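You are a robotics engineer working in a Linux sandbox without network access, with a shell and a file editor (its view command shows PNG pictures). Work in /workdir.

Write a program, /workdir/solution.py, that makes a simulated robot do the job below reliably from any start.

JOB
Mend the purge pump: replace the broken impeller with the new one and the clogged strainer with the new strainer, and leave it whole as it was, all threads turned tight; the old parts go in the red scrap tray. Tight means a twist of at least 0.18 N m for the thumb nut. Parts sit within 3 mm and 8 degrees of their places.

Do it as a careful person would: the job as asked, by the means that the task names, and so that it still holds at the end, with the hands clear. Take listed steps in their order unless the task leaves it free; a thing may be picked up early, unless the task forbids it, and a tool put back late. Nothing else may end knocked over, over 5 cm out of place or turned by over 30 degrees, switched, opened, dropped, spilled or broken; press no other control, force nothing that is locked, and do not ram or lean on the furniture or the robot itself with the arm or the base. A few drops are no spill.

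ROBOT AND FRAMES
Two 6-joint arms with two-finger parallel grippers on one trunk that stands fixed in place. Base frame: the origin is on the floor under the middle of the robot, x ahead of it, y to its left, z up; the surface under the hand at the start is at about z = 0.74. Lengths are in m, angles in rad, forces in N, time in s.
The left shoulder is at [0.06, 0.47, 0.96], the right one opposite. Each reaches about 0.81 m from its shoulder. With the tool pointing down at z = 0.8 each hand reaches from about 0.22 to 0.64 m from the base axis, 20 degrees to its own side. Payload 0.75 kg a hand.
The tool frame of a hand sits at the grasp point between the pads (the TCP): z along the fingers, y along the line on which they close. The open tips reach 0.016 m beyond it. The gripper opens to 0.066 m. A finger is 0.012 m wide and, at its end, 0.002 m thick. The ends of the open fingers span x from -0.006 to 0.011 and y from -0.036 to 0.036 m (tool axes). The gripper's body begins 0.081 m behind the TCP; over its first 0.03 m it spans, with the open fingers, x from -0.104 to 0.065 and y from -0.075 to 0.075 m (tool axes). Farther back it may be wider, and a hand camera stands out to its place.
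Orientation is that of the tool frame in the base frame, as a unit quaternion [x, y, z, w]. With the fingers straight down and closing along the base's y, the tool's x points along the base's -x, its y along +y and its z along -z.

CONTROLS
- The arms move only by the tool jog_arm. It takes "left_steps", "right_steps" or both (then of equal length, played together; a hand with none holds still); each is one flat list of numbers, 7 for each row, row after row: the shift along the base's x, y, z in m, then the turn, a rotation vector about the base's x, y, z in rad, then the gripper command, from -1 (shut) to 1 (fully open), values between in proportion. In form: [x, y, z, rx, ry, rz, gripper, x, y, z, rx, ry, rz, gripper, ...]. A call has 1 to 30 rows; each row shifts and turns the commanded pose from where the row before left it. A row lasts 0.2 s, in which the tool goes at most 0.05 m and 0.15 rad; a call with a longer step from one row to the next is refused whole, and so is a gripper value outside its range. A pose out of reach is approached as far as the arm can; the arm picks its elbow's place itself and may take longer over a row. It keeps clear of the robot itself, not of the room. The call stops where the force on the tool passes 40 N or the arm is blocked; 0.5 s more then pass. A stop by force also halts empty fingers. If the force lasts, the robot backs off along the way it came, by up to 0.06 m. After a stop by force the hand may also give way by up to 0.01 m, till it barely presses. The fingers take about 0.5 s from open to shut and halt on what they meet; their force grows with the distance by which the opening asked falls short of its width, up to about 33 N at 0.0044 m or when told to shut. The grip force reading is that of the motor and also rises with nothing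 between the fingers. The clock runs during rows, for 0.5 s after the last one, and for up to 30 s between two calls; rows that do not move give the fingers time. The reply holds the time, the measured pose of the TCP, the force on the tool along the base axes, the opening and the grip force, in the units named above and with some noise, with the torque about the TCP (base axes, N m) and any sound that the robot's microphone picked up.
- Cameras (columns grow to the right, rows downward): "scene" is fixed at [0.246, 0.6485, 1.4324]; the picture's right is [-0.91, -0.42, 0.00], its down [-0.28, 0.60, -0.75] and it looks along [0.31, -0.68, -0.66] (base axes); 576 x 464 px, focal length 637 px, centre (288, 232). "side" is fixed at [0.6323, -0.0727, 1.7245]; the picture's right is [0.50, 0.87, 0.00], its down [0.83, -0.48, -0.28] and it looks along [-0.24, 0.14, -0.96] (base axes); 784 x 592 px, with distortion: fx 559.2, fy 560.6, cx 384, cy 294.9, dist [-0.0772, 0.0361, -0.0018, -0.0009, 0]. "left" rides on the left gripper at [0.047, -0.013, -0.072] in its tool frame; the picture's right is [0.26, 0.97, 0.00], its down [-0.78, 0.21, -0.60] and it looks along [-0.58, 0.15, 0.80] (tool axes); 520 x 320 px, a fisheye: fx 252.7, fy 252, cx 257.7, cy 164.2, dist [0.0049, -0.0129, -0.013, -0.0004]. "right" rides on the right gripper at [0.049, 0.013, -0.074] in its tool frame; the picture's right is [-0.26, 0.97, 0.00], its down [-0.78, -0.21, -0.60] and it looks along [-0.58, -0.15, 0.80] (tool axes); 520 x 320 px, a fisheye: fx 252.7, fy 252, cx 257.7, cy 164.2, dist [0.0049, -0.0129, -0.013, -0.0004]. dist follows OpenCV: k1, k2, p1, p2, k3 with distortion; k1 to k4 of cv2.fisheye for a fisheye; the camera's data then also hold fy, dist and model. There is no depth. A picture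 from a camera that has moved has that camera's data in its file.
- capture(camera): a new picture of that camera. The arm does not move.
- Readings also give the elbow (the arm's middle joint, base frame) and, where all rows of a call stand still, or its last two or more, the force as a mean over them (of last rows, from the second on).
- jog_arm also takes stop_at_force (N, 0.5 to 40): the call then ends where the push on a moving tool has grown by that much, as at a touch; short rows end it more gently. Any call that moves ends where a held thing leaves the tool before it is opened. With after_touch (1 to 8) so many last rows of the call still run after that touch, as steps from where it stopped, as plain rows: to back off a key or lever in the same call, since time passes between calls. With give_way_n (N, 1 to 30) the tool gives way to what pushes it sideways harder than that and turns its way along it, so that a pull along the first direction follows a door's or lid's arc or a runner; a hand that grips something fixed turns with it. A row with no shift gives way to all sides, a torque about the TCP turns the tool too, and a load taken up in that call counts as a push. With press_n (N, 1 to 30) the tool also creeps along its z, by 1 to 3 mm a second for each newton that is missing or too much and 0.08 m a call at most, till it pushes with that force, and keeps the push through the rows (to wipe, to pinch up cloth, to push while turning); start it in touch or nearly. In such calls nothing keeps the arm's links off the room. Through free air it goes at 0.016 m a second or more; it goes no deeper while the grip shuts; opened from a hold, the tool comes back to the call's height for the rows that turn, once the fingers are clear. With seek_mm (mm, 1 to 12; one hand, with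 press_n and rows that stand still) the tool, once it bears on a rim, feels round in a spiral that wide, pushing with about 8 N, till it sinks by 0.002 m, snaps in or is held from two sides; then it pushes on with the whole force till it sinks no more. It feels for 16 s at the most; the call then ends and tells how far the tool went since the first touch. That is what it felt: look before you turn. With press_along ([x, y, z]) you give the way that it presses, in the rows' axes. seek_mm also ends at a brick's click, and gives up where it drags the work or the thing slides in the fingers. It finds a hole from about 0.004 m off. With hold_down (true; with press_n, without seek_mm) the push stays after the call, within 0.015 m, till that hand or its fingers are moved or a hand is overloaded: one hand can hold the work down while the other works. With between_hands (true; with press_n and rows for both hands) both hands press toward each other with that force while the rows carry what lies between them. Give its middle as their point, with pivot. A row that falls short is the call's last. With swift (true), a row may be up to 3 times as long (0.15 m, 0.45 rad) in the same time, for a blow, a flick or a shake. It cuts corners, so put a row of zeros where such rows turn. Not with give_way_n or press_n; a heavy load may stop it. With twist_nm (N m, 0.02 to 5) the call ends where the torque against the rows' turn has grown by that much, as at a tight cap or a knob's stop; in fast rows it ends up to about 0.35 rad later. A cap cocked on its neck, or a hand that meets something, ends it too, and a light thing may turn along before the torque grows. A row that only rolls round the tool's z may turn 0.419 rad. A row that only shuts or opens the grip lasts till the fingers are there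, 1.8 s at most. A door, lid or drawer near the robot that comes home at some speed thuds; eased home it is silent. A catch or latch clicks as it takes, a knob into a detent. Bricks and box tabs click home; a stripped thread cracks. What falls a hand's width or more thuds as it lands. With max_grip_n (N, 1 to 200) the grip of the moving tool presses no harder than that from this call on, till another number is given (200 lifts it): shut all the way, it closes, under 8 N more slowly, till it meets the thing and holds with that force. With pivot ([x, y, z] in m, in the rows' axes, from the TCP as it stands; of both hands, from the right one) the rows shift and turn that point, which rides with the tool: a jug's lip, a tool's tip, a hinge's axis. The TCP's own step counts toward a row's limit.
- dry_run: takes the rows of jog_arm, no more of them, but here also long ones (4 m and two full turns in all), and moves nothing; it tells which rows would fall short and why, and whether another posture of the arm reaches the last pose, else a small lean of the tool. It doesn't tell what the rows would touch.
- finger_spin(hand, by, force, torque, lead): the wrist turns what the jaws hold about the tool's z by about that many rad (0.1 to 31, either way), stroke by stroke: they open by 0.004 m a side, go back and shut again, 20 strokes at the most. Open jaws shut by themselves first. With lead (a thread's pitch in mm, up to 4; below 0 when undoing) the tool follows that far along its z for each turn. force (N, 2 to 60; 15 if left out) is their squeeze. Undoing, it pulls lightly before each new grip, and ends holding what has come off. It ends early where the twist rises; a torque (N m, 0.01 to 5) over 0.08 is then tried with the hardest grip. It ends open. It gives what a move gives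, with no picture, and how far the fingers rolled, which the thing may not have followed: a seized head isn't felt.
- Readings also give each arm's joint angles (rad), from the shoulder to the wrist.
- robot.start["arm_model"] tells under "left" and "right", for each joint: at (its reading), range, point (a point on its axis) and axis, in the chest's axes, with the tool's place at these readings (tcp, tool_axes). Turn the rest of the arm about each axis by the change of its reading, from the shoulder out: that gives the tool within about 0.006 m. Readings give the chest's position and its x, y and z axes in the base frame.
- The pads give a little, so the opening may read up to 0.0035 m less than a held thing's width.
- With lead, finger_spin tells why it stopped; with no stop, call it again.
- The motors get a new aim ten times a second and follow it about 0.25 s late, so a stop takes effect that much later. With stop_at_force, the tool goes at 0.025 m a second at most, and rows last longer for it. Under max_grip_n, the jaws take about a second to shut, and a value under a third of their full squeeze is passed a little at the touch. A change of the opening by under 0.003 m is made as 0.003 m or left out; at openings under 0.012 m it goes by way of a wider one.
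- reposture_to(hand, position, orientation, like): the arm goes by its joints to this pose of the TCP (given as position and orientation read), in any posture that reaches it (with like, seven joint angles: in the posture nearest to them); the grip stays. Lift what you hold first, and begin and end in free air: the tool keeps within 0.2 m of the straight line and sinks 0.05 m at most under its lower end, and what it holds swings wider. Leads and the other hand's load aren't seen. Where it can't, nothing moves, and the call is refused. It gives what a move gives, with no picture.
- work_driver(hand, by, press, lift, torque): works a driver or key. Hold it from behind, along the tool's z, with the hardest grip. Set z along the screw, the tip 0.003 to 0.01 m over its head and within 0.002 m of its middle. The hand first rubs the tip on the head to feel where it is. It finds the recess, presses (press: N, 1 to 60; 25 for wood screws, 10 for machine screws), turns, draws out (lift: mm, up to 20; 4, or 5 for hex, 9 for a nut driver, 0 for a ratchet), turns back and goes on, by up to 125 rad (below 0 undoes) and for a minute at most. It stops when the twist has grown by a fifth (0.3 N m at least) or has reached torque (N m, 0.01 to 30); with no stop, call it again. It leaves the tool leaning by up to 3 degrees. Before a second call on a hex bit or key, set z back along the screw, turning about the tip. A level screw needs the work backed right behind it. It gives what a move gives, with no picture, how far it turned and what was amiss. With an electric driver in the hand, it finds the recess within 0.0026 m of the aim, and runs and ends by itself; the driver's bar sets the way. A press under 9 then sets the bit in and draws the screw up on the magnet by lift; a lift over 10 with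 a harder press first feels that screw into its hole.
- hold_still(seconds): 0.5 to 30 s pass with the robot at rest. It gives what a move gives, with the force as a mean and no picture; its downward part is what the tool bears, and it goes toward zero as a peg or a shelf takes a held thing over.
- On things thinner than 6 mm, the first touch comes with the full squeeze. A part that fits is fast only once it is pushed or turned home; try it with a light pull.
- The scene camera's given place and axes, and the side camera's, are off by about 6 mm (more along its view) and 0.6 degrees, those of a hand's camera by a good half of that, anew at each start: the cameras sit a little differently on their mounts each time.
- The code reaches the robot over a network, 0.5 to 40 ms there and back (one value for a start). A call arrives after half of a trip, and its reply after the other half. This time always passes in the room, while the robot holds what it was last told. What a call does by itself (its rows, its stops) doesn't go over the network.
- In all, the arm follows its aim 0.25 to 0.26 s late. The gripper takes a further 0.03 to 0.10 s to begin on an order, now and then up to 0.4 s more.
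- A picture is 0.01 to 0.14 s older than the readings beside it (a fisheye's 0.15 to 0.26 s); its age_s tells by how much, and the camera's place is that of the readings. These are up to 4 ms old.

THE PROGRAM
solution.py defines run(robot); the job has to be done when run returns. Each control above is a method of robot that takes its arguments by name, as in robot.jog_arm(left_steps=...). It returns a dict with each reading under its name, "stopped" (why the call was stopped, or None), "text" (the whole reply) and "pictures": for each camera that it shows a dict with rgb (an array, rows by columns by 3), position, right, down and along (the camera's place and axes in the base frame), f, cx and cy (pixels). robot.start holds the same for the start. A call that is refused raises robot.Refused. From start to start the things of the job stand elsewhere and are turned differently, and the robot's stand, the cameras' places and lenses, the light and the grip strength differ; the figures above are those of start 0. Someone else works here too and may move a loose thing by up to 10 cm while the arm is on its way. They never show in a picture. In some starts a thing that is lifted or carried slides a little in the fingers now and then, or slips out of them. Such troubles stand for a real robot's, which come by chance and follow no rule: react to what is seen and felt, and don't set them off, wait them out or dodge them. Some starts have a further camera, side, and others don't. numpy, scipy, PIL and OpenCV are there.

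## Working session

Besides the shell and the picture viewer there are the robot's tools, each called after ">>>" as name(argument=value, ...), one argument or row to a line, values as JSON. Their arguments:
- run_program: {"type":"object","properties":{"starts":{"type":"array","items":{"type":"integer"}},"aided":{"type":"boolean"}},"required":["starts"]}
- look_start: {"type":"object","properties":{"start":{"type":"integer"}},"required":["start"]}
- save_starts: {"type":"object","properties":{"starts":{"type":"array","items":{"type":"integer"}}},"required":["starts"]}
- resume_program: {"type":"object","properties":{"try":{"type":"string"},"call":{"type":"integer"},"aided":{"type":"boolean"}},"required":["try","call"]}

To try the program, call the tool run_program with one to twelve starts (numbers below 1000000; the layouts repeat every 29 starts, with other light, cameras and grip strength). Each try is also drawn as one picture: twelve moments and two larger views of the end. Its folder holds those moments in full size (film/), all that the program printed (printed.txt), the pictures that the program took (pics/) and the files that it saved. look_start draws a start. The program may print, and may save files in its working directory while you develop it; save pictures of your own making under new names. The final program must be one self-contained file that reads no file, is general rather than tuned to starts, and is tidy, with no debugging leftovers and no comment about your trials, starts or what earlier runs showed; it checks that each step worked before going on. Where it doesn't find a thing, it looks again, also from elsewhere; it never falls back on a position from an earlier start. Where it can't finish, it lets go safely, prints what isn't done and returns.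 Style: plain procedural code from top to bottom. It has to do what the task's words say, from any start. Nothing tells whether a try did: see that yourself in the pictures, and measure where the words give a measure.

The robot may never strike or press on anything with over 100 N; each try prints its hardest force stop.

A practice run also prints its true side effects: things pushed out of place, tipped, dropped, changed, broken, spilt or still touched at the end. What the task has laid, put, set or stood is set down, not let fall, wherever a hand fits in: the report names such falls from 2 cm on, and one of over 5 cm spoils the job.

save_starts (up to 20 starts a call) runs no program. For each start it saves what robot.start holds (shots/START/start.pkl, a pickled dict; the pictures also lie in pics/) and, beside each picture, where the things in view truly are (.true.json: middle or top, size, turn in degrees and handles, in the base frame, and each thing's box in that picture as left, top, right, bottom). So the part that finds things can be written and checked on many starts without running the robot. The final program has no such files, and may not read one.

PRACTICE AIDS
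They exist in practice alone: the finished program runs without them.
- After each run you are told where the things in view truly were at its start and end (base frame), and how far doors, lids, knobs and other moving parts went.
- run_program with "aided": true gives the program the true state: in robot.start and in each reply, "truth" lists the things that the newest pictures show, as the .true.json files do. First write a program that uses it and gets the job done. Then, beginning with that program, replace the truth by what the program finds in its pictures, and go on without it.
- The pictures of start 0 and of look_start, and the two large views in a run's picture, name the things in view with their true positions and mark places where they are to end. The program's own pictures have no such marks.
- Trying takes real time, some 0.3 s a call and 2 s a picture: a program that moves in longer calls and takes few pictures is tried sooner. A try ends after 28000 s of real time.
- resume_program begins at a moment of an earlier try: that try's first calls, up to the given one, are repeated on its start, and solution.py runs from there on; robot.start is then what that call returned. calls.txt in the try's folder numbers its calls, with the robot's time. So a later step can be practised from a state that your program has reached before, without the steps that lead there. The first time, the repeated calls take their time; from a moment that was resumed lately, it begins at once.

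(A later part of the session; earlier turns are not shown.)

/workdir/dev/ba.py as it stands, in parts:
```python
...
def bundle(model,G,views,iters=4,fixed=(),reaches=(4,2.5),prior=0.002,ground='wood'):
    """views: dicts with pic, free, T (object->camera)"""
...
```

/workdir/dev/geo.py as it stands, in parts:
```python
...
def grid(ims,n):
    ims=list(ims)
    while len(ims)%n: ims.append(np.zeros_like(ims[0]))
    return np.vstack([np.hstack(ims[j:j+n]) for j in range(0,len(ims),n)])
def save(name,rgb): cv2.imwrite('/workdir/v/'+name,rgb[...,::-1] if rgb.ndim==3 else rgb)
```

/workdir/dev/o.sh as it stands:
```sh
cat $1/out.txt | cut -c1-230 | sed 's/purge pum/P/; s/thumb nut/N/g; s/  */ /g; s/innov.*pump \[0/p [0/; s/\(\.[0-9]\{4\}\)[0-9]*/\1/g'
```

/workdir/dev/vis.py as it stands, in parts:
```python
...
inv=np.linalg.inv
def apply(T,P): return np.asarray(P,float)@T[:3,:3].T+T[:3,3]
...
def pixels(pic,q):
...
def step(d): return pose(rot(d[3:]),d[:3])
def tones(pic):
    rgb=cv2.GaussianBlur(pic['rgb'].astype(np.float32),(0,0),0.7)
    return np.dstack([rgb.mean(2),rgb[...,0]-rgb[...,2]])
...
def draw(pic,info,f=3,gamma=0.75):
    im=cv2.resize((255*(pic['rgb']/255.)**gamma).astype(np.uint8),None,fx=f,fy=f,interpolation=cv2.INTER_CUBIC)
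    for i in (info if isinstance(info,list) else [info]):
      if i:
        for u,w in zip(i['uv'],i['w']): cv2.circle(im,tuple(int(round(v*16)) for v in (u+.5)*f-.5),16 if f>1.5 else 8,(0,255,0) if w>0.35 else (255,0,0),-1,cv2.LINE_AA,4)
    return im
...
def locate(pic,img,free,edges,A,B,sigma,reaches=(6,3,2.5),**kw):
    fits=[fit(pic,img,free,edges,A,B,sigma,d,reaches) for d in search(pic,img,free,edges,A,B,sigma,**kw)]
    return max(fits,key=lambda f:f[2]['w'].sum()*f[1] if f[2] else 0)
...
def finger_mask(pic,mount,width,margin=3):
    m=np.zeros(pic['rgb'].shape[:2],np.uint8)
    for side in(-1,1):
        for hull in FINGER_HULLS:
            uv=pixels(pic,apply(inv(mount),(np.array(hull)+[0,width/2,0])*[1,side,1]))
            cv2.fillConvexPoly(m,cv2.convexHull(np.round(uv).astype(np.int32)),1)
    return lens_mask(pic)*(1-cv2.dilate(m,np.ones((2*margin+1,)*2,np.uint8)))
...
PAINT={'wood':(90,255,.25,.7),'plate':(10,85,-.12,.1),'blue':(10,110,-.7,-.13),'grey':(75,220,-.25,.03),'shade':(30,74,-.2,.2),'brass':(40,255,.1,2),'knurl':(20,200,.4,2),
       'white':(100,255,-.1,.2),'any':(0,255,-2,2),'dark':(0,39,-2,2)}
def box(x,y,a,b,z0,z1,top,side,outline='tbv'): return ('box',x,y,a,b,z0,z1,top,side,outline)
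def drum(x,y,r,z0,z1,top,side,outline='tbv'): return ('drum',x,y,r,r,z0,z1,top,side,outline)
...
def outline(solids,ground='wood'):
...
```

>>> run_program(
  starts=[0,14,3],
  aided=true,
)

```text
start 0: the program ran to its end; ended at 368 s after 253 calls; force stops 0; side effects: pp cover is still touched; picture: runs/009_start0/film.png
truly, at the start (base frame, m): purge pump body middle [0.377, 0.006, 0.793], turned -70.0 degrees; new impeller middle [0.442, 0.201, 0.762], turned -112.0 degrees; new strainer middle [0.416, -0.16, 0.763], turned -87.0 degrees; pump cover middle [0.377, 0.006, 0.826], turned -70.0 degrees; thumb nut middle [0.355, 0.068, 0.832], turned -70.0 degrees; thumb nut middle [0.399, -0.056, 0.832], turned -70.0 degrees; red scrap tray top [0.557, -0.109, 0.753], turned 28.0 degrees; purge pump parts board middle [0.43, -0.02, 0.744], turned -90.0 degrees; red scrap tray middle [0.557, -0.109, 0.761], turned 28.0 degrees; folded teal t-shirt middle [0.373, -0.458, 0.771], turned -89.0 degrees; folded teal t-shirt middle [0.367, -0.452, 0.75], turned -91.0 degrees; red long-sleeved top middle [0.5, 0.398, 0.768], its own corners (two of the hem, then the upper outer ends) [[0.513, 0.314, 0.744], [0.469, 0.323, 0.741], [0.427, 0.402, 0.755], [0.498, 0.458, 0.755]], the middle of its top edge [0.419, 0.419, 0.753], 15% lying open
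truly, at the end (base frame, m): purge pump body middle [0.362, 0.007, 0.793], turned -71.0 degrees; new impeller middle [0.441, 0.201, 0.762], turned -112.0 degrees; new strainer middle [0.415, -0.159, 0.763], turned -87.0 degrees; pump cover middle [0.305, 0.278, 0.936], turned -71.0 degrees; thumb nut middle [0.287, 0.265, 0.758], turned 108.0 degrees; thumb nut middle [0.316, -0.307, 0.758], turned -20.0 degrees; broken impeller middle [0.355, 0.028, 0.816], turned -71.0 degrees; clogged strainer middle [0.371, -0.021, 0.817], turned -70.0 degrees; red scrap tray top [0.556, -0.108, 0.753], turned 28.0 degrees; purge pump parts board middle [0.429, -0.019, 0.744], turned -90.0 degrees; red scrap tray middle [0.556, -0.108, 0.761], turned 28.0 degrees; red long-sleeved top middle [0.5, 0.398, 0.768], its own corners (two of the hem, then the upper outer ends) [[0.513, 0.314, 0.744], [0.469, 0.323, 0.741], [0.427, 0.402, 0.755], [0.498, 0.458, 0.755]], the middle of its top edge [0.419, 0.419, 0.753], 15% lying open; folded teal t-shirt middle [0.373, -0.458, 0.771], turned -89.0 degrees; folded teal t-shirt middle [0.367, -0.452, 0.75], turned -91.0 degrees

start 14: the program ran to its end; ended at 352 s after 238 calls; force stops 0; side effects: pp cover is still touched; picture: runs/009_start14/film.png
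truly, at the start (base frame, m): purge pump body middle [0.375, 0.033, 0.793], turned -89.0 degrees; new impeller middle [0.5, 0.053, 0.762], turned 20.0 degrees; new strainer middle [0.359, 0.212, 0.763], turned 86.0 degrees; pump cover middle [0.375, 0.033, 0.826], turned -89.0 degrees; thumb nut middle [0.374, 0.099, 0.832], turned -89.0 degrees; thumb nut middle [0.376, -0.033, 0.832], turned -89.0 degrees; red scrap tray top [0.503, -0.154, 0.753], turned -89.0 degrees; purge pump parts board middle [0.431, 0.08, 0.744], turned -89.0 degrees; red scrap tray middle [0.503, -0.154, 0.761], turned -89.0 degrees; folded teal t-shirt middle [0.373, -0.358, 0.771], turned -89.0 degrees; folded teal t-shirt middle [0.367, -0.353, 0.75], turned -91.0 degrees; red long-sleeved top middle [0.5, 0.498, 0.768], its own corners (two of the hem, then the upper outer ends) [[0.513, 0.414, 0.744], [0.469, 0.423, 0.741], [0.427, 0.502, 0.755], [0.498, 0.558, 0.755]], the middle of its top edge [0.419, 0.519, 0.753], 15% lying open; purge pump leaflet middle [0.787, 0.093, 0.873], turned -74.0 degrees
truly, at the end (base frame, m): purge pump body middle [0.367, 0.034, 0.793], turned -88.0 degrees; new impeller middle [0.5, 0.053, 0.762], turned 20.0 degrees; new strainer middle [0.359, 0.212, 0.763], turned 86.0 degrees; pump cover middle [0.296, 0.275, 0.935], turned -88.0 degrees; thumb nut middle [0.557, 0.362, 0.758], turned 147.0 degrees; thumb nut middle [0.287, -0.209, 0.758], turned -36.0 degrees; broken impeller middle [0.367, 0.057, 0.816], turned -88.0 degrees; clogged strainer middle [0.368, 0.006, 0.817], turned -88.0 degrees; red scrap tray top [0.503, -0.154, 0.753], turned -89.0 degrees; purge pump parts board middle [0.43, 0.08, 0.744], turned -89.0 degrees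; red scrap tray middle [0.503, -0.154, 0.761], turned -89.0 degrees; red long-sleeved top middle [0.5, 0.498, 0.768], its own corners (two of the hem, then the upper outer ends) [[0.513, 0.414, 0.744], [0.469, 0.423, 0.741], [0.427, 0.502, 0.755], [0.498, 0.558, 0.755]], the middle of its top edge [0.419, 0.519, 0.753], 15% lying open; folded teal t-shirt middle [0.373, -0.358, 0.771], turned -89.0 degrees; folded teal t-shirt middle [0.367, -0.353, 0.75], turned -91.0 degrees; yellow t-shirt middle [0.593, -0.345, 0.769], its own corners (two of the hem, then the upper outer ends) [[0.642, -0.365, 0.742], [0.576, -0.36, 0.741], [0.508, -0.365, 0.741], [0.659, -0.307, 0.741]], the middle of its top edge [0.539, -0.33, 0.762], 20% lying open

start 3: the program ran to its end; ended at 368 s after 256 calls; force stops 0; side effects: pp cover is still touched; picture: runs/009_start3/film.png
truly, at the start (base frame, m): purge pump body middle [0.388, 0.005, 0.793], turned -72.0 degrees; new impeller middle [0.521, 0.227, 0.762], turned -70.0 degrees; new strainer middle [0.373, 0.224, 0.763], turned 51.0 degrees; pump cover middle [0.388, 0.005, 0.826], turned -72.0 degrees; thumb nut middle [0.368, 0.068, 0.832], turned -72.0 degrees; thumb nut middle [0.407, -0.058, 0.832], turned -72.0 degrees; red scrap tray top [0.5, -0.205, 0.753], turned -90.0 degrees; purge pump parts board middle [0.43, 0.03, 0.744], turned -90.0 degrees; red scrap tray middle [0.5, -0.205, 0.761], turned -90.0 degrees; folded teal t-shirt middle [0.373, -0.408, 0.771], turned -89.0 degrees
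truly, at the end (base frame, m): purge pump body middle [0.373, 0.004, 0.793], turned -73.0 degrees; new impeller middle [0.52, 0.227, 0.762], turned -70.0 degrees; new strainer middle [0.372, 0.224, 0.763], turned 51.0 degrees; pump cover middle [0.303, 0.277, 0.937], turned -73.0 degrees; thumb nut middle [0.438, 0.314, 0.758], turned 134.0 degrees; thumb nut middle [0.286, -0.258, 0.758], turned -34.0 degrees; broken impeller middle [0.366, 0.025, 0.816], turned -73.0 degrees; clogged strainer middle [0.381, -0.024, 0.817], turned -72.0 degrees; red scrap tray top [0.5, -0.205, 0.753], turned -90.0 degrees; purge pump parts board middle [0.429, 0.03, 0.744], turned -90.0 degrees; red scrap tray middle [0.5, -0.205, 0.761], turned -90.0 degrees; red long-sleeved top middle [0.5, 0.448, 0.768], its own corners (two of the hem, then the upper outer ends) [[0.513, 0.364, 0.744], [0.469, 0.373, 0.741], [0.427, 0.452, 0.755], [0.498, 0.508, 0.755]], the middle of its top edge [0.419, 0.469, 0.753], 15% lying open; folded teal t-shirt middle [0.373, -0.408, 0.771], turned -89.0 degrees; folded teal t-shirt middle [0.367, -0.402, 0.75], turned -91.0 degrees; yellow t-shirt middle [0.594, -0.395, 0.769], its own corners (two of the hem, then the upper outer ends) [[0.642, -0.415, 0.742], [0.576, -0.409, 0.741], [0.508, -0.415, 0.741], [0.659, -0.357, 0.741]], the middle of its top edge [0.539, -0.38, 0.762], 20% lying open
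```

```bash
cd /workdir; dev/o.sh runs/009_start0 | cut -c1-190; tail -qn3 runs/009*/out.txt | cut -c1-200
```

```text
look 1 right score 0.76 p [0.3797, 0.007] -69.49 tool in pump [36.1, -33.6, 171.7]
look 2 right score 0.64 p [0.3802, 0.0056] -70.8 tool in pump [66.0, 1.6, 115.8]
settle [[-1.4, -0.6, 0.2, 6.9, -10.3, 0.1], [1.1, 0.3, 0.4, 14.1, -18.8, -3.4], [0.4, 2.2, 1.5, 3.5, -4.9, -2.3], [1.1, -0.8, 1.5, -11.4, -8.8, -5.9], [0.5, -0.3, 2.1, -9.7, -5.1, -13.9]]
look 3 right score 0.67 p [0.3801, 0.0059] -70.86 tool in pump [66.5, -0.2, 98.3]
settle [[0.0, 0.5, 0.7, 0.8, -8.4, -19.4]]
 17 start 22.4 tool [66.4, -0.4, 98.5] q5 0.173 defl [ 0 -20 -4 -1 1 -5] w 0.0347 0.1 F [-1.1, -1.0, -0.5] M 0.02 
MARK on1 17
 18 turned 25.0 tool [67.0, -0.4, 98.0] q5 1.962 defl [ 1 -20 -6 -1 2 6] w 0.0244 32.6 F [-5.3, -5.4, 0.3] M -0.05 
look 4 right score 0.65 p [0.3794, 0.0043] -72.12 tool in pump [64.6, 1.0, 95.0]
 T [('P', [0.376, 0.004, 0.793], -72.0, 0), ('N', [0.355, 0.067, 0.832], -72.0, 0), ('N', [0.397, -0.058, 0.834], -36.0, 0)]
settle [[-0.6, -1.6, 5.2, 2.8, -16.2, -44.1], [1.5, -0.0, 3.3, 6.9, -23.7, -41.3], [1.1, 2.1, 3.9, 3.7, -9.3, -7.8], [0.1, -0.8, 0.7, -13.0, -2.7, -10.9]]
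 31 turned 46.5 tool [66.2, -0.6, 99.6] q5 1.969 defl [ 1 -24 3 -6 -7 -1] w 0.0249 32.5 F [-4.7, -5.2, -0.4] M -0.04 
look 5 right score 0.65 p [0.378, 0.0025] -73.17 tool in pump [64.5, 2.3, 98.6]
 T [('P', [0.375, 0.003, 0.793], -73.0, 0), ('N', [0.355, 0.066, 0.832], -73.0, 0), ('N', [0.394, -0.06, 0.835], 5.0, 0)]
settle [[-1.8, -2.2, 2.7, -8.0, -8.5, -63.5], [1.5, 0.3, 1.6, 3.0, -24.7, -65.1], [1.1, 0.7, 2.3, 1.5, -5.5, -2.2], [2.7, 0.5, 3.2, -2.8, -10.6, -3.0]]
 44 turned 67.7 tool [68.3, -3.1, 98.0] q5 1.963 defl [ 2 -24 -6 -2 -7 5] w 0.0244 32.6 F [-5.6, -7.8, -2.2] M -0.03 
look 6 right score 0.65 p [0.3759, -0.0] -74.83 tool in pump [64.3, 2.8, 98.7]
 T [('P', [0.373, 0.0, 0.793], -74.0, 0), ('N', [0.355, 0.064, 0.832], -74.0, 0), ('N', [0.391, -0.063, 0.836], 56.0, 0)]
settle [[-2.3, -2.4, 3.7, -0.9, -5.3, -91.7], [0.5, 0.3, 2.2, 8.9, -16.8, -93.2], [1.0, -0.5, 0.6, 2.8, -17.6, -94.6], [0.5, -0.2, 0.9, 3.9, -14.8, -102.5]]
 57 turned 89.2 tool [67.2, -0.4, 100.8] q5 1.967 defl [ 2 -21 -2 -1 -2 1] w 0.0249 33.3 F [-1.0, -1.9, 0.0] M -0.06 
look 7 right score 0.65 p [0.3745, -0.0016] -76.19 tool in pump [64.2, 1.4, 100.0]
 T [('P', [0.371, -0.001, 0.793], -75.0, 0), ('N', [0.355, 0.063, 0.832], -75.0, 0), ('N', [0.388, -0.065, 0.837], 107.0, 0)]
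settle [[-1.0, -2.1, 3.5, 2.7, -21.0, -117.9], [1.0, 0.5, 2.7, -2.8, -3.9, -6.5], [1.7, 0.2, 0.1, -8.3, -4.2, -12.2], [1.3, -0.3, 1.5, -12.9, -0.3, -17.1]]
 70 turned 111.0 tool [66.9, -1.2, 101.9] q5 1.967 defl [ 1 -21 -3 -2 -4 1] w 0.0244 33.4 F [-2.5, -3.0, 0.3] M 0.0 
look 8 right score 0.64 p [0.3728, -0.0034] -77.34 tool in pump [64.3, 2.8, 102.3]
 T [('P', [0.37, -0.003, 0.793], -77.0, 0), ('N', [0.355, 0.061, 0.832], -77.0, 0), ('N', [0.385, -0.067, 0.838], 159.0, 0)]
settle [[-2.4, -2.3, 2.4, -10.7, -0.7, -143.3], [1.1, 0.4, 0.4, -1.0, -16.6, -144.8], [1.4, 0.1, 0.4, -2.3, -18.0, -144.1], [1.1, 0.4, 0.4, -1.0, -16.6, -151.8]]
 83 turned 132.8 tool [66.8, -0.4, 104.4] q5 1.963 defl [ 2 -21 0 -3 -6 5] w 0.0244 33.0 F [-1.7, -2.7, -1.0] M -0.02 
 87 last 141.9 tool [65.8, -1.6, 105.8] q5 1.965 defl [ -1 -19 1 -3 -10 3] w 0.0249 33.2 F [-1.9, -1.9, 2.0] M -0.04 
 T [('P', [0.369, -0.004, 0.793], -78.0, 0), ('N', [0.355, 0.06, 0.832], -78.0, 0), ('N', [0.383, -0.068, 0.839], 108.0, 1)]
 89 pull 143.3 tool [66.2, -2.7, 107.8] q5 1.972 defl [ 1 -31 5 -4 -10 -7] w 0.0249 32.4 F [-0.2, 0.4, -2.9] M 0.04 
 90 pull 144.6 tool [66.1, -2.7, 109.8] q5 1.972 defl [ -1 -31 5 2 -4 0] w 0.0249 32.9 F [6.1, 6.6, -1.8] M -0.01 
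 91 pull 146.0 tool [66.2, -2.9, 111.4] q5 1.974 defl [ 0 -29 0 0 1 -2] w 0.0249 33.6 F [5.8, 6.2, -4.4] M -0.02 
 T [('P', [0.369, -0.004, 0.793], -78.0, 0), ('N', [0.355, 0.06, 0.832], -78.0, 0), ('N', [0.382, -0.069, 0.844], 108.0, 1)]
spot (np.float64(0.1635), np.float64(0.3200), np.float64(-0.3070))
 98 down 154.7 tool [286.0, -117.5, 25.5] q5 0.056 defl [ 4 13 -3 -10 -6 -18] w 0.0249 32.9 F [-5.0, -2.6, 19.2] M -0.04 
 T [('P', [0.369, -0.004, 0.793], -78.0, 0), ('N', [0.355, 0.06, 0.832], -78.0, 0), ('N', [0.317, -0.308, 0.758], -20.0, 0)]
look 9 left score 0.79 p [0.3685, -0.0025] -77.73 tool in pump [-43.3, -24.2, 169.8]
look 10 left score 0.79 p [0.3682, -0.0024] -77.75 tool in pump [-67.4, 0.5, 115.5]
settle [[-0.2, -1.5, 0.4, -4.0, -11.1, 2.5], [0.2, -0.4, 1.8, 3.6, -11.4, 0.7]]
look 11 left score 0.76 p [0.3683, -0.0022] -77.72 tool in pump [-66.0, 0.1, 100.1]
settle [[-0.1, -0.1, -1.1, -1.1, -16.1, 4.0]]
 118 start 175.9 tool [-66.2, 0.2, 100.1] q5 0.454 defl [ 2 -15 -8 -3 6 5] w 0.035 0.1 F [1.8, -2.6, 0.1] M 0.02 
MARK on-1 118
 119 turned 179.7 tool [-66.8, -0.5, 102.2] q5 0.443 defl [ 2 -13 -4 -5 -6 16] w 0.0244 32.7 F [0.7, -1.7, 2.4] M -0.05 
look 12 left score 0.75 p [0.367, -0.0013] -77.04 tool in pump [-64.8, 1.0, 102.5]
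 T [('P', [0.368, -0.003, 0.793], -77.0, 0), ('N', [0.353, 0.062, 0.834], -38.0, 0), ('N', [0.317, -0.308, 0.758], -20.0, 0)]
settle [[-1.3, 1.0, -2.3, -3.8, -19.9, 19.5], [1.5, -1.7, 2.7, 0.2, -8.7, 4.9], [1.2, -0.6, 0.9, 10.9, -3.0, 13.1], [2.2, -0.9, 3.6, 14.7, -4.7, 18.3]]
 132 turned 201.1 tool [-67.5, -0.6, 99.2] q5 0.44 defl [ 2 -15 -10 -2 3 19] w 0.0249 33.0 F [4.1, -5.9, 4.7] M -0.04 
look 13 left score 0.76 p [0.3657, 0.0008] -75.92 tool in pump [-64.3, 1.1, 101.6]
 T [('P', [0.367, -0.001, 0.793], -76.0, 0), ('N', [0.351, 0.063, 0.835], 15.0, 0), ('N', [0.316, -0.308, 0.758], -20.0, 0)]
settle [[-1.5, 1.4, -0.3, 16.3, 0.7, 49.3], [0.9, -1.3, 1.1, 5.5, -9.9, 55.5], [1.0, -1.4, 3.6, 9.5, -6.8, 55.4], [0.9, -0.5, 1.5, 19.1, -2.8, 58.1]]
 145 turned 223.1 tool [-68.3, -1.8, 100.8] q5 0.447 defl [ -1 -17 -7 -2 -6 12] w 0.0246 32.8 F [0.2, -1.6, 4.3] M 0.0 
look 14 left score 0.76 p [0.3648, 0.0031] -74.65 tool in pump [-63.9, 1.0, 101.1]
 T [('P', [0.365, 0.001, 0.793], -75.0, 0), ('N', [0.348, 0.065, 0.836], 66.0, 0), ('N', [0.316, -0.308, 0.758], -20.0, 0)]
settle [[-1.5, 1.8, 1.3, 17.6, 1.6, 59.4], [0.2, 0.1, 1.3, 9.2, -7.1, 60.7]]
 156 turned 243.2 tool [-66.8, -0.7, 101.1] q5 0.44 defl [ 0 -18 -4 -3 -1 19] w 0.0244 32.5 F [2.9, -5.7, 3.4] M -0.04 
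look 15 left score 0.74 p [0.3639, 0.0054] -73.37 tool in pump [-65.3, 1.0, 101.2]
 T [('P', [0.364, 0.003, 0.793], -73.0, 0), ('N', [0.345, 0.067, 0.837], 119.0, 0), ('N', [0.316, -0.308, 0.758], -20.0, 0)]
settle [[-1.2, 0.4, 2.4, 6.1, -9.9, 86.0], [0.4, -1.7, 0.7, 5.5, -13.9, 88.7], [0.3, -1.7, 2.6, 9.4, -10.8, 88.6], [0.4, -0.2, -0.5, 22.4, -6.1, 90.5]]
 169 turned 265.4 tool [-68.3, -3.1, 104.2] q5 0.445 defl [ -5 -14 -9 -2 -7 14] w 0.0244 32.5 F [-1.3, -0.3, 5.0] M -0.04 
look 16 left score 0.77 p [0.3622, 0.0065] -72.5 tool in pump [-64.7, 1.3, 105.7]
 T [('P', [0.363, 0.005, 0.793], -73.0, 0), ('N', [0.343, 0.068, 0.838], 171.0, 0), ('N', [0.316, -0.308, 0.758], -20.0, 0)]
settle [[-1.6, 0.8, -1.0, 22.3, -0.9, 99.0], [1.0, -2.3, 1.0, -4.5, -2.4, 7.1], [-0.0, -0.8, 1.8, 4.5, 3.9, 7.1], [0.6, -0.7, 0.5, 10.1, 4.6, 7.9]]
 182 turned 287.8 tool [-67.9, -1.8, 105.2] q5 0.44 defl [ -2 -16 -6 -3 -5 19] w 0.0249 32.7 F [2.9, -5.1, 5.1] M -0.09 
 186 last 297.2 tool [-67.8, -0.7, 105.2] q5 0.445 defl [ 0 -16 -6 -3 -3 14] w 0.0249 32.8 F [1.0, -3.4, 6.6] M 0.01 
 T [('P', [0.362, 0.007, 0.793], -71.0, 0), ('N', [0.341, 0.069, 0.838], 122.0, 0), ('N', [0.316, -0.307, 0.758], -20.0, 0)]
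 188 pull 298.6 tool [-68.1, -1.6, 110.2] q5 0.438 defl [ 0 -18 -5 -4 2 7] w 0.0249 32.5 F [3.0, -5.2, -0.2] M 0.02 
 189 pull 299.9 tool [-68.5, -1.9, 115.4] q5 0.438 defl [ 0 -16 -8 -1 6 0] w 0.0249 33.4 F [3.5, -4.9, 0.4] M -0.05 
 190 pull 301.3 tool [-69.5, -2.6, 120.2] q5 0.436 defl [ 0 -16 -9 -2 5 2] w 0.0249 32.9 F [-0.1, -0.8, -1.9] M -0.01 
 T [('P', [0.362, 0.007, 0.793], -71.0, 0), ('N', [0.339, 0.07, 0.853], 121.0, 2), ('N', [0.316, -0.307, 0.758], -20.0, 0)]
spot (np.float64(0.1431), np.float64(0.2900), np.float64(0.2630))
 197 down 309.1 tool [-269.7, 5.8, 24.3] q5 -0.044 defl [ 0 10 -5 -6 -9 11] w 0.0249 32.9 F [-3.4, 2.4, 15.8] M -0.03 
 T [('P', [0.362, 0.007, 0.793], -71.0, 0), ('N', [0.287, 0.265, 0.758], 108.0, 0), ('N', [0.316, -0.307, 0.758], -20.0, 0)]
MARK nuts 206
look 17 left score 0.73 p [0.3611, 0.0075] -71.41 tool in pump [-22.5, -0.4, 109.6]
settle [[0.5, -0.4, 2.4, -3.9, -1.5, 25.4]]
look 18 left score 0.71 p [0.3611, 0.0075] -71.39 tool in pump [-22.9, 0.3, 94.8]
settle [[-0.0, -1.0, -0.8, -8.0, -0.4, 27.0], [-0.2, -1.4, 1.8, -6.6, 2.8, 27.7], [1.4, -1.7, 4.1, -3.4, -1.9, 25.7], [0.5, -1.1, 3.5, 6.3, 7.0, 26.5], [0.9, -2.3, 3.7, 7.7, 10.3, 27.2], [0.
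 216 cover 331.5 tool [-24.0, 0.4, 90.8] q5 1.264 defl [ 0 -20 -14 2 9 -2] w 0.0263 33.1 F [2.4, -2.5, -0.2] M 0.01 
 217 pull 332.8 tool [-24.3, -0.6, 94.1] q5 1.265 defl [ -2 -21 -9 1 9 -1] w 0.026 32.9 F [5.5, -9.2, -1.2] M 0.0 
 T [('P', [0.362, 0.007, 0.793], -71.0, 0), ('pump cove', [0.361, 0.008, 0.83], -72.0, 0)]
 219 pull 334.2 tool [-24.1, -1.3, 95.9] q5 1.271 defl [ -2 -24 -9 2 14 -6] w 0.026 33.4 F [8.0, -12.2, -1.7] M 0.09 
 T [('P', [0.362, 0.007, 0.793], -71.0, 0), ('pump cove', [0.361, 0.008, 0.832], -72.0, 1)]
 221 pull 335.6 tool [-24.9, -1.1, 99.6] q5 1.276 defl [ 0 -19 -11 2 9 -5] w 0.026 32.6 F [6.1, -7.7, -0.6] M 0.04 
 T [('P', [0.362, 0.007, 0.793], -71.0, 0), ('pump cove', [0.361, 0.008, 0.836], -71.0, 1)]
 223 pull 337.0 tool [-24.4, -1.0, 102.0] q5 1.278 defl [ 0 -25 -5 0 10 -2] w 0.026 33.1 F [8.3, -12.5, -0.5] M 0.07 
 T [('P', [0.362, 0.007, 0.793], -71.0, 0), ('pump cove', [0.361, 0.008, 0.838], -71.0, 1)]
 225 pull 338.4 tool [-24.7, -1.0, 105.0] q5 1.279 defl [ -1 -23 -6 3 6 -1] w 0.026 32.8 F [5.0, -8.0, -2.5] M -0.02 
 T [('P', [0.362, 0.007, 0.793], -71.0, 0), ('pump cove', [0.361, 0.008, 0.841], -71.0, 2)]
 T [('P', [0.362, 0.007, 0.793], -71.0, 0), ('new impel', [0.441, 0.201, 0.762], -112.0, 0), ('new strai', [0.415, -0.159, 0.763], -87.0, 0), ('pump cove', [0.359, 0.01, 0.866], -72.0, 1), (
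 T [('pump cove', [0.304, 0.278, 0.935], -72.0, 1)]
 T [('P', [0.362, 0.007, 0.793], -71.0, 0), ('new impel', [0.441, 0.201, 0.762], -112.0, 0), ('new strai', [0.415, -0.159, 0.763], -87.0, 0), ('pump cove', [0.304, 0.278, 0.935], -72.0, 1), 
MARK open 231
 T [('P', [0.362, 0.007, 0.793], -71.0, 0), ('new impel', [0.441, 0.201, 0.762], -112.0, 0), ('new strai', [0.415, -0.159, 0.763], -87.0, 0), ('pump cove', [0.305, 0.278, 0.936], -72.0, 1), 
MARK seen 253
real 903.8386
   T [('purge pum', [0.362, 0.007, 0.793], -71.0, 0), ('new impel', [0.441, 0.201, 0.762], -112.0, 0), ('new strai', [0.415, -0.159, 0.763], -87.0, 0), ('pump cove', [0.305, 0.278, 0.936], -72.0, 1), 
MARK seen 253
real 903.8386852741241
   T [('purge pum', [0.367, 0.034, 0.793], -88.0, 0), ('new impel', [0.5, 0.053, 0.762], 20.0, 0), ('new strai', [0.359, 0.212, 0.763], 86.0, 0), ('pump cove', [0.296, 0.275, 0.935], -88.0, 1), ('thum
MARK seen 238
real 878.2068636417389
   T [('purge pum', [0.373, 0.004, 0.793], -73.0, 0), ('new impel', [0.52, 0.227, 0.762], -70.0, 0), ('new strai', [0.372, 0.224, 0.763], 51.0, 0), ('pump cove', [0.303, 0.277, 0.937], -73.0, 0), ('th
MARK seen 256
real 904.5801658630371
```

```bash
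cd /workdir/dev; cat > lg.py <<'E'
from geo import *
from mot import *
def caps(run,tag=None,cam=None):
    L=pickle.load(open(f'/workdir/runs/{run}/log.pkl','rb'))[1]
    return [dict(pic=r['pictures'][kw['camera']],truth=r.get('truth'),cam=kw['camera'],i=i+1,run=run,**r.get('ctx',{})) for i,(n,kw,r) in enumerate(L) if n=='capture' and (tag is None or r.get('ctx',{}).get('tag')==tag) and cam in(None,kw['camera'])]
def gam(im,f=1,g=.75): return cv2.resize((255*(im/255.)**g).astype(np.uint8),None,fx=f,fy=f,interpolation=cv2.INTER_CUBIC)
E
python3 -c "
from lg import *
C=caps('009_start0','open')
save('a.png',grid([gam(c['pic']['rgb'],1.25) for c in C[:9]],3))
for t in C[1]['truth']: print(t)
"
```

```text
{'name': 'purge pump body', 'centre': [0.362, 0.007, 0.793], 'size': [0.184, 0.11, 0.088], 'yaw': -71.0, 'tilt': 0, 'foot_top_z': [0.749, 0.837]}
{'name': 'new impeller', 'centre': [0.441, 0.201, 0.762], 'size': [0.042, 0.042, 0.026], 'yaw': -112.0, 'tilt': 0, 'foot_top_z': [0.749, 0.775]}
{'name': 'new strainer', 'centre': [0.415, -0.159, 0.763], 'size': [0.024, 0.024, 0.028], 'yaw': -87.0, 'tilt': 0, 'foot_top_z': [0.749, 0.777]}
{'name': 'pump cover', 'centre': [0.305, 0.278, 0.935], 'size': [0.16, 0.054, 0.023], 'yaw': -72.0, 'tilt': 1, 'foot_top_z': [0.922, 0.949]}
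{'name': 'thumb nut', 'centre': [0.287, 0.265, 0.758], 'size': [0.026, 0.026, 0.019], 'yaw': 108.0, 'tilt': 0, 'foot_top_z': [0.749, 0.768]}
{'name': 'thumb nut', 'centre': [0.316, -0.307, 0.758], 'size': [0.026, 0.026, 0.019], 'yaw': -20.0, 'tilt': 0, 'foot_top_z': [0.749, 0.768]}
{'name': 'broken impeller', 'centre': [0.355, 0.028, 0.816], 'size': [0.042, 0.042, 0.026], 'yaw': -71.0, 'tilt': 0, 'foot_top_z': [0.803, 0.829]}
{'name': 'clogged strainer', 'centre': [0.371, -0.021, 0.817], 'size': [0.024, 0.024, 0.028], 'yaw': -70.0, 'tilt': 0, 'foot_top_z': [0.803, 0.831]}
{'name': 'red scrap tray', 'top': [0.556, -0.108, 0.753], 'size': [0.12, 0.1], 'yaw': 28.0}
{'name': 'purge pump parts board', 'centre': [0.429, -0.019, 0.744], 'size': [0.634, 0.34, 0.009], 'yaw': -90.0, 'tilt': 0, 'foot_top_z': [0.74, 0.749]}
{'name': 'red scrap tray', 'centre': [0.556, -0.108, 0.761], 'size': [0.13, 0.11, 0.025], 'yaw': 28.0, 'tilt': 0, 'foot_top_z': [0.749, 0.774]}
{'name': 'red long-sleeved top', 'centre': [0.5, 0.398, 0.768], 'corners': [[0.552, 0.324, 0.765], [0.578, 0.457, 0.745], [0.475, 0.5, 0.768], [0.415, 0.355, 0.751]], 'top_z': 0.832, 'own_corners': [[0.513, 0.314, 0.744], [0.469, 0.323, 0.741], [0.427, 0.402, 0.755], [0.498, 0.458, 0.755]], 'lies_open': 0.15, 'neck': [0.419, 0.419, 0.753]}
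{'name': 'purge pump leaflet', 'centre': [0.804, -0.003, 0.873], 'size': [0.42, 0.193, 0.265], 'yaw': -99.0, 'tilt': 0, 'foot_top_z': [0.74, 1.005]}
{'name': 'folded teal t-shirt', 'centre': [0.367, -0.452, 0.75], 'size': [0.189, 0.229, 0.021], 'yaw': -91.0, 'tilt': 0, 'foot_top_z': [0.74, 0.761]}
{'name': 'folded teal t-shirt', 'centre': [0.373, -0.458, 0.771], 'size': [0.189, 0.229, 0.021], 'yaw': -89.0, 'tilt': 0, 'foot_top_z': [0.761, 0.782]}
```

View /workdir/v/a.png

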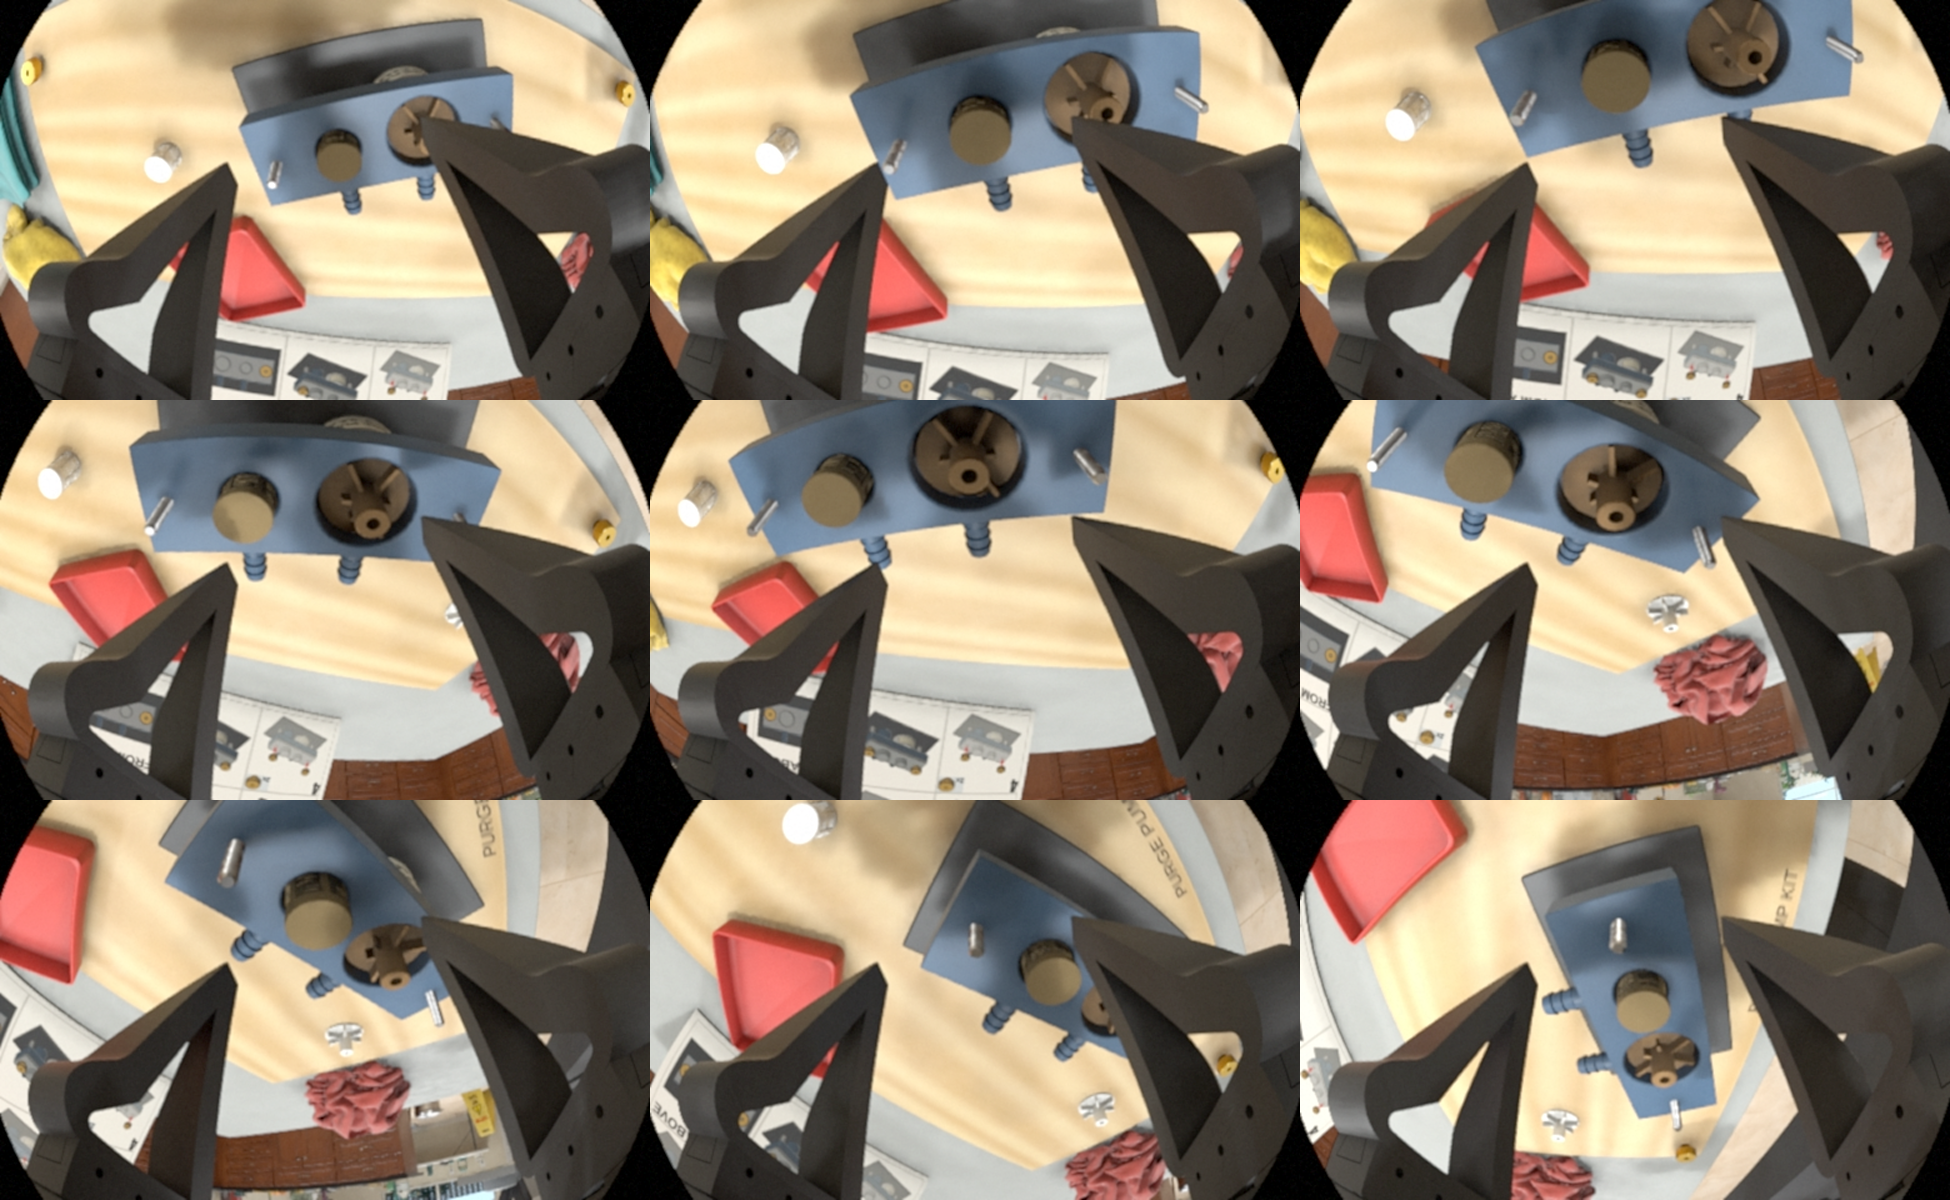

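```bash
cd /workdir/dev; python3 -c "
from lg import *
C=caps('009_start0','nut held')[:1]+caps('009_start3','nut held')[2:3]+caps('009_start14','nut held')[:1]+caps('009_start0','nut down')[:2]+caps('009_start3','nut down')[3:]+caps('009_start0','cover up')[4:6]+caps('009_start14','cover up')[5:6]
save('a.png',grid([gam(c['pic']['rgb'][:240,80:440],1.8) for c in C[:9]],3))
"
```

```text
(no output)
```

View /workdir/v/a.png

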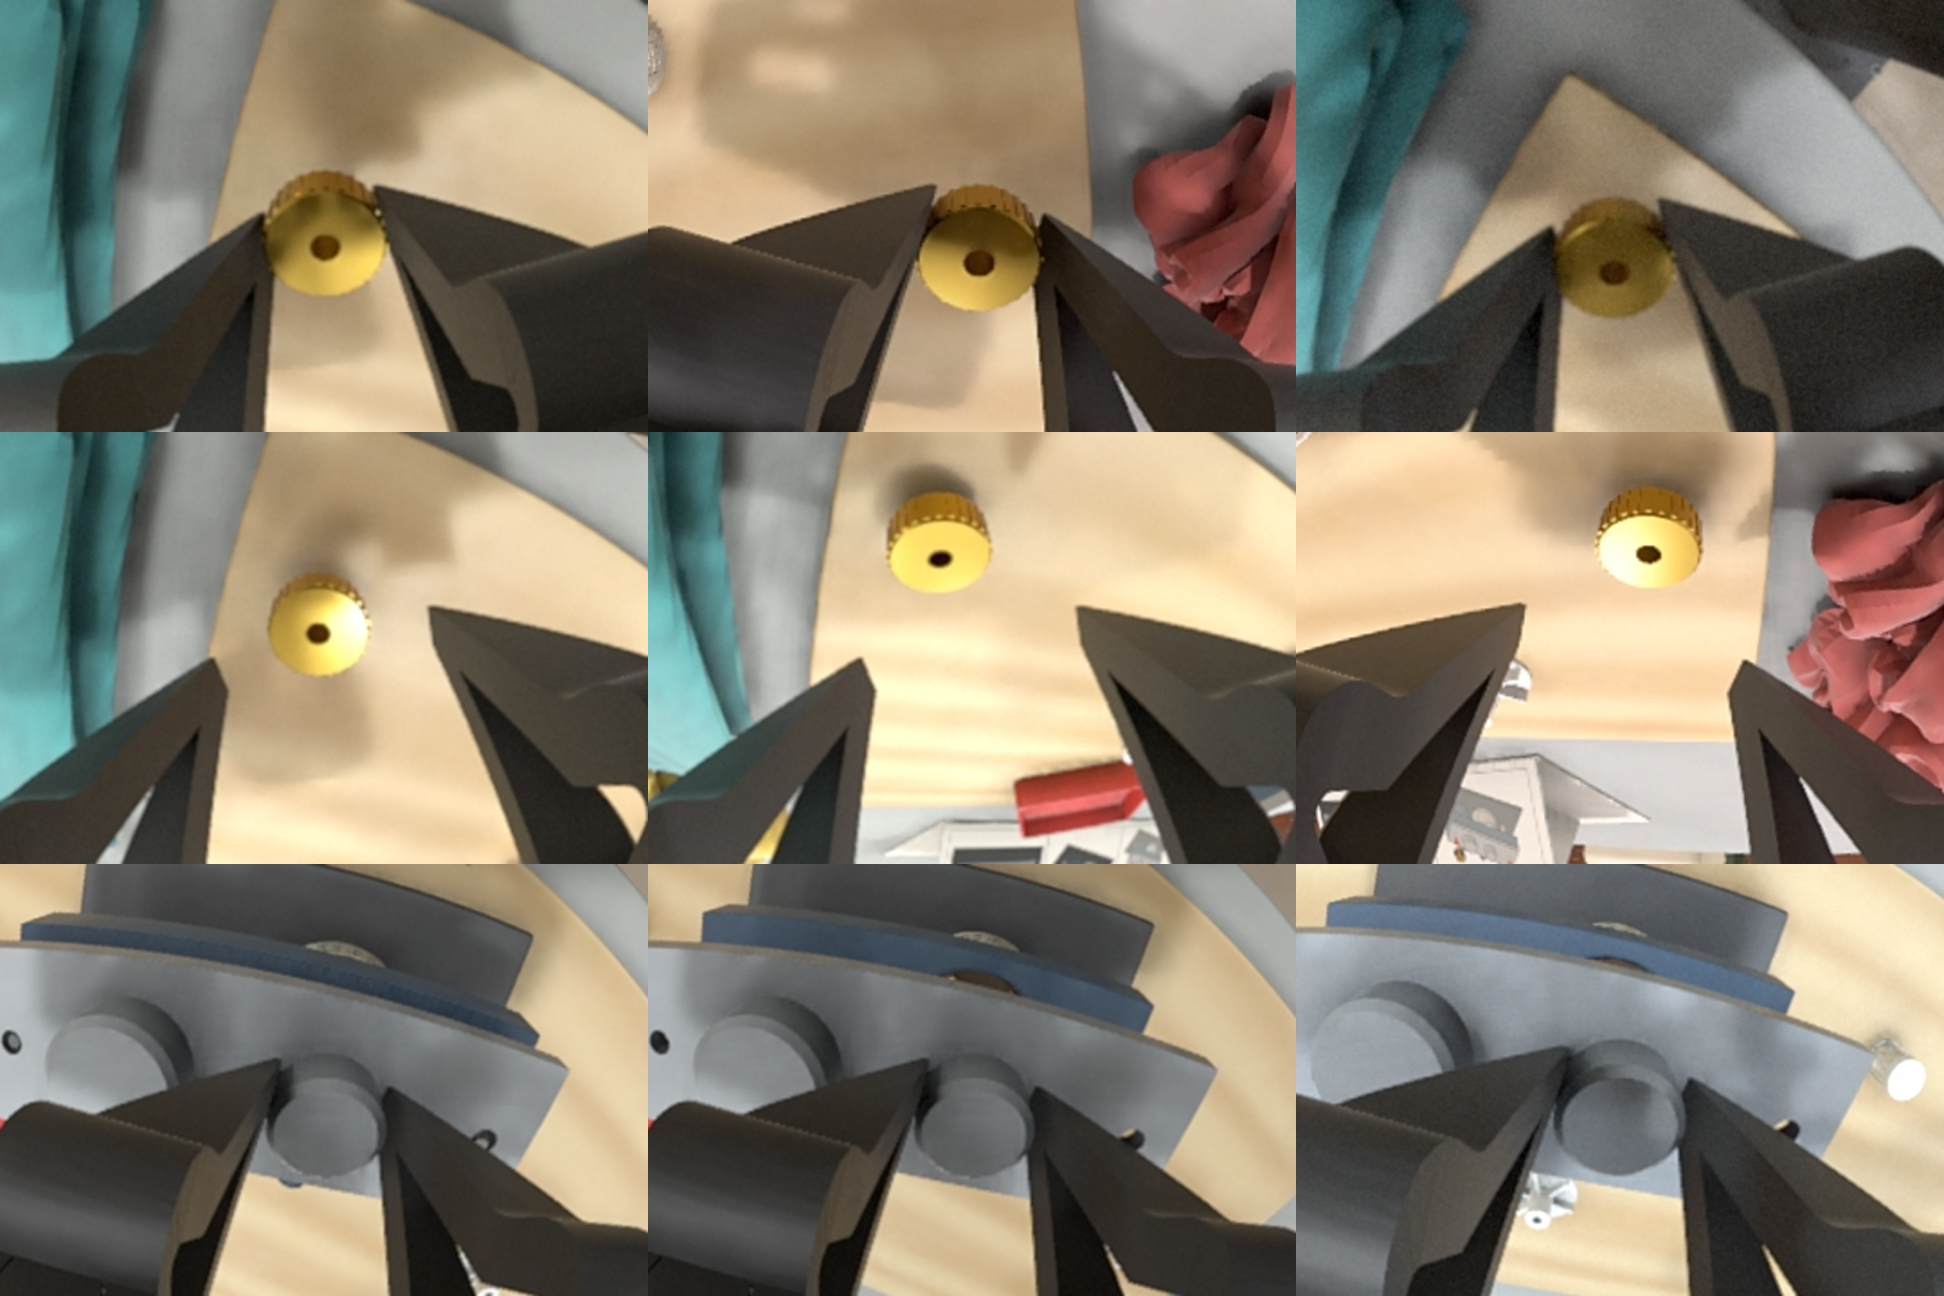

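```bash
cd /workdir/dev; cat >> vis.py <<'E'
def hide(pic,free,T,solids,margin=3):
    m=np.zeros_like(free); t=np.linspace(0,2*np.pi,24,endpoint=False); c,s=np.cos(t),np.sin(t)
    for kind,x,y,a,b,z0,z1,*_ in solids:
        if kind=='box':
            rings=[[(x+a*(u+v),y+b*w) for v in(0,.25) for w in(-1,0,1)] for u in np.arange(-1,1,.25)]
        else: rings=[np.c_[x+a*c,y+a*s]]
        for ring in rings:
            uv=pixels(pic,apply(T,[(*p,z) for p in ring for z in(z0,z1)]))
            cv2.fillConvexPoly(m,cv2.convexHull(np.round(uv).astype(np.int32)),1)
    return free*(1-cv2.dilate(m,np.ones((2*margin+1,)*2,np.uint8)))
PAINT.update(deck=(50,170,-.7,-.13),flank=(10,49,-.7,-.13),well=(0,49,-2,2),steel=(0,255,-.1,.3))
E
cat > m1.py <<'E'
from lg import *
from ba import bundle
G=dict(pa=.0914,pb=.0544,pz0=.0042,pz=.0072,ba=.0795,bb=.0275,bz=.0455,top=.066,w1x=-.022,w1=.0225,sr=.0025,sz=.088,nx=.066,tx=.029,tr=.012,tz=.082,hr=.006,hz=.080,br=.0025)
def model(G):
    g=SimpleNamespace(**G)
    return [box(0,0,g.pa,g.pb,g.pz0,g.pz,'plate','plate','tb'),box(0,0,g.ba,g.bb,g.bz,g.top,'deck','flank'),drum(-.022,0,.024,0,.0455,'any','any',''),drum(.028,0,.016,0,.0455,'blue','blue',''),box(-.022,.04,.006,.014,.05,.063,'any','any',''),box(.022,.04,.006,.014,.05,.063,'any','any',''),
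      drum(g.w1x,0,g.w1,.06,g.top+1e-5,'well','well','t'),drum(g.nx,0,g.sr,g.top,g.sz,'steel','steel'),drum(-g.nx,0,g.sr,g.top,g.sz,'steel','steel'),
      drum(g.tx,0,g.tr,g.top,g.tz,'brass','knurl','t'),drum(g.w1x,0,g.hr,g.top,g.hz,'brass','knurl','t'),drum(g.w1x,0,g.br,g.top,g.hz+1e-5,'dark','dark','t')]
V=[]
for r in('009_start0','009_start3','009_start14'):
    for c in caps(r,'open'):
        p=c['pic']; free=finger_mask(p,c['fmount'],c['width']); A,B=inv(c['mount']),inv(c['tool'])@c['pump']
        d,sc,info=locate(p,tones(p),free,outline(model(G)),A,B,[.005]*3+[.02]*3); V.append(dict(pic=p,free=free,T=A@step(d)@B)); print(round(sc,2),end=' ')
G=bundle(model,G,V,fixed=('nx','top','pa'),iters=5)
save('a.png',grid([draw(v['pic'],v['info'],2.5)[:550,150:1100] for v in V[1::7]],2))
E
python3 m1.py
```

```text
0.63 0.5 0.42 0.48 0.41 0.4 0.44 0.6 0.53 0.6 0.61 0.47 0.4 0.46 0.39 0.36 0.43 0.55 0.49 0.58 0.54 0.46 0.41 0.45 0.41 0.37 0.41 0.56 0.49 0.58 score 0.681 rms 0.30 pb=54.50(0.05) pz0=4.90(0.39) pz=7.22(0.09) ba=79.50(0.04) bb=28.61(0.02) bz=46.42(0.09) w1x=-21.72(0.05) w1=22.29(0.02) sr=2.67(0.02) sz=87.36(0.09) tx=28.73(0.05) tr=11.84(0.02) tz=81.22(0.05) hr=6.83(0.04) hz=80.46(0.06) br=2.35(0.04)
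```

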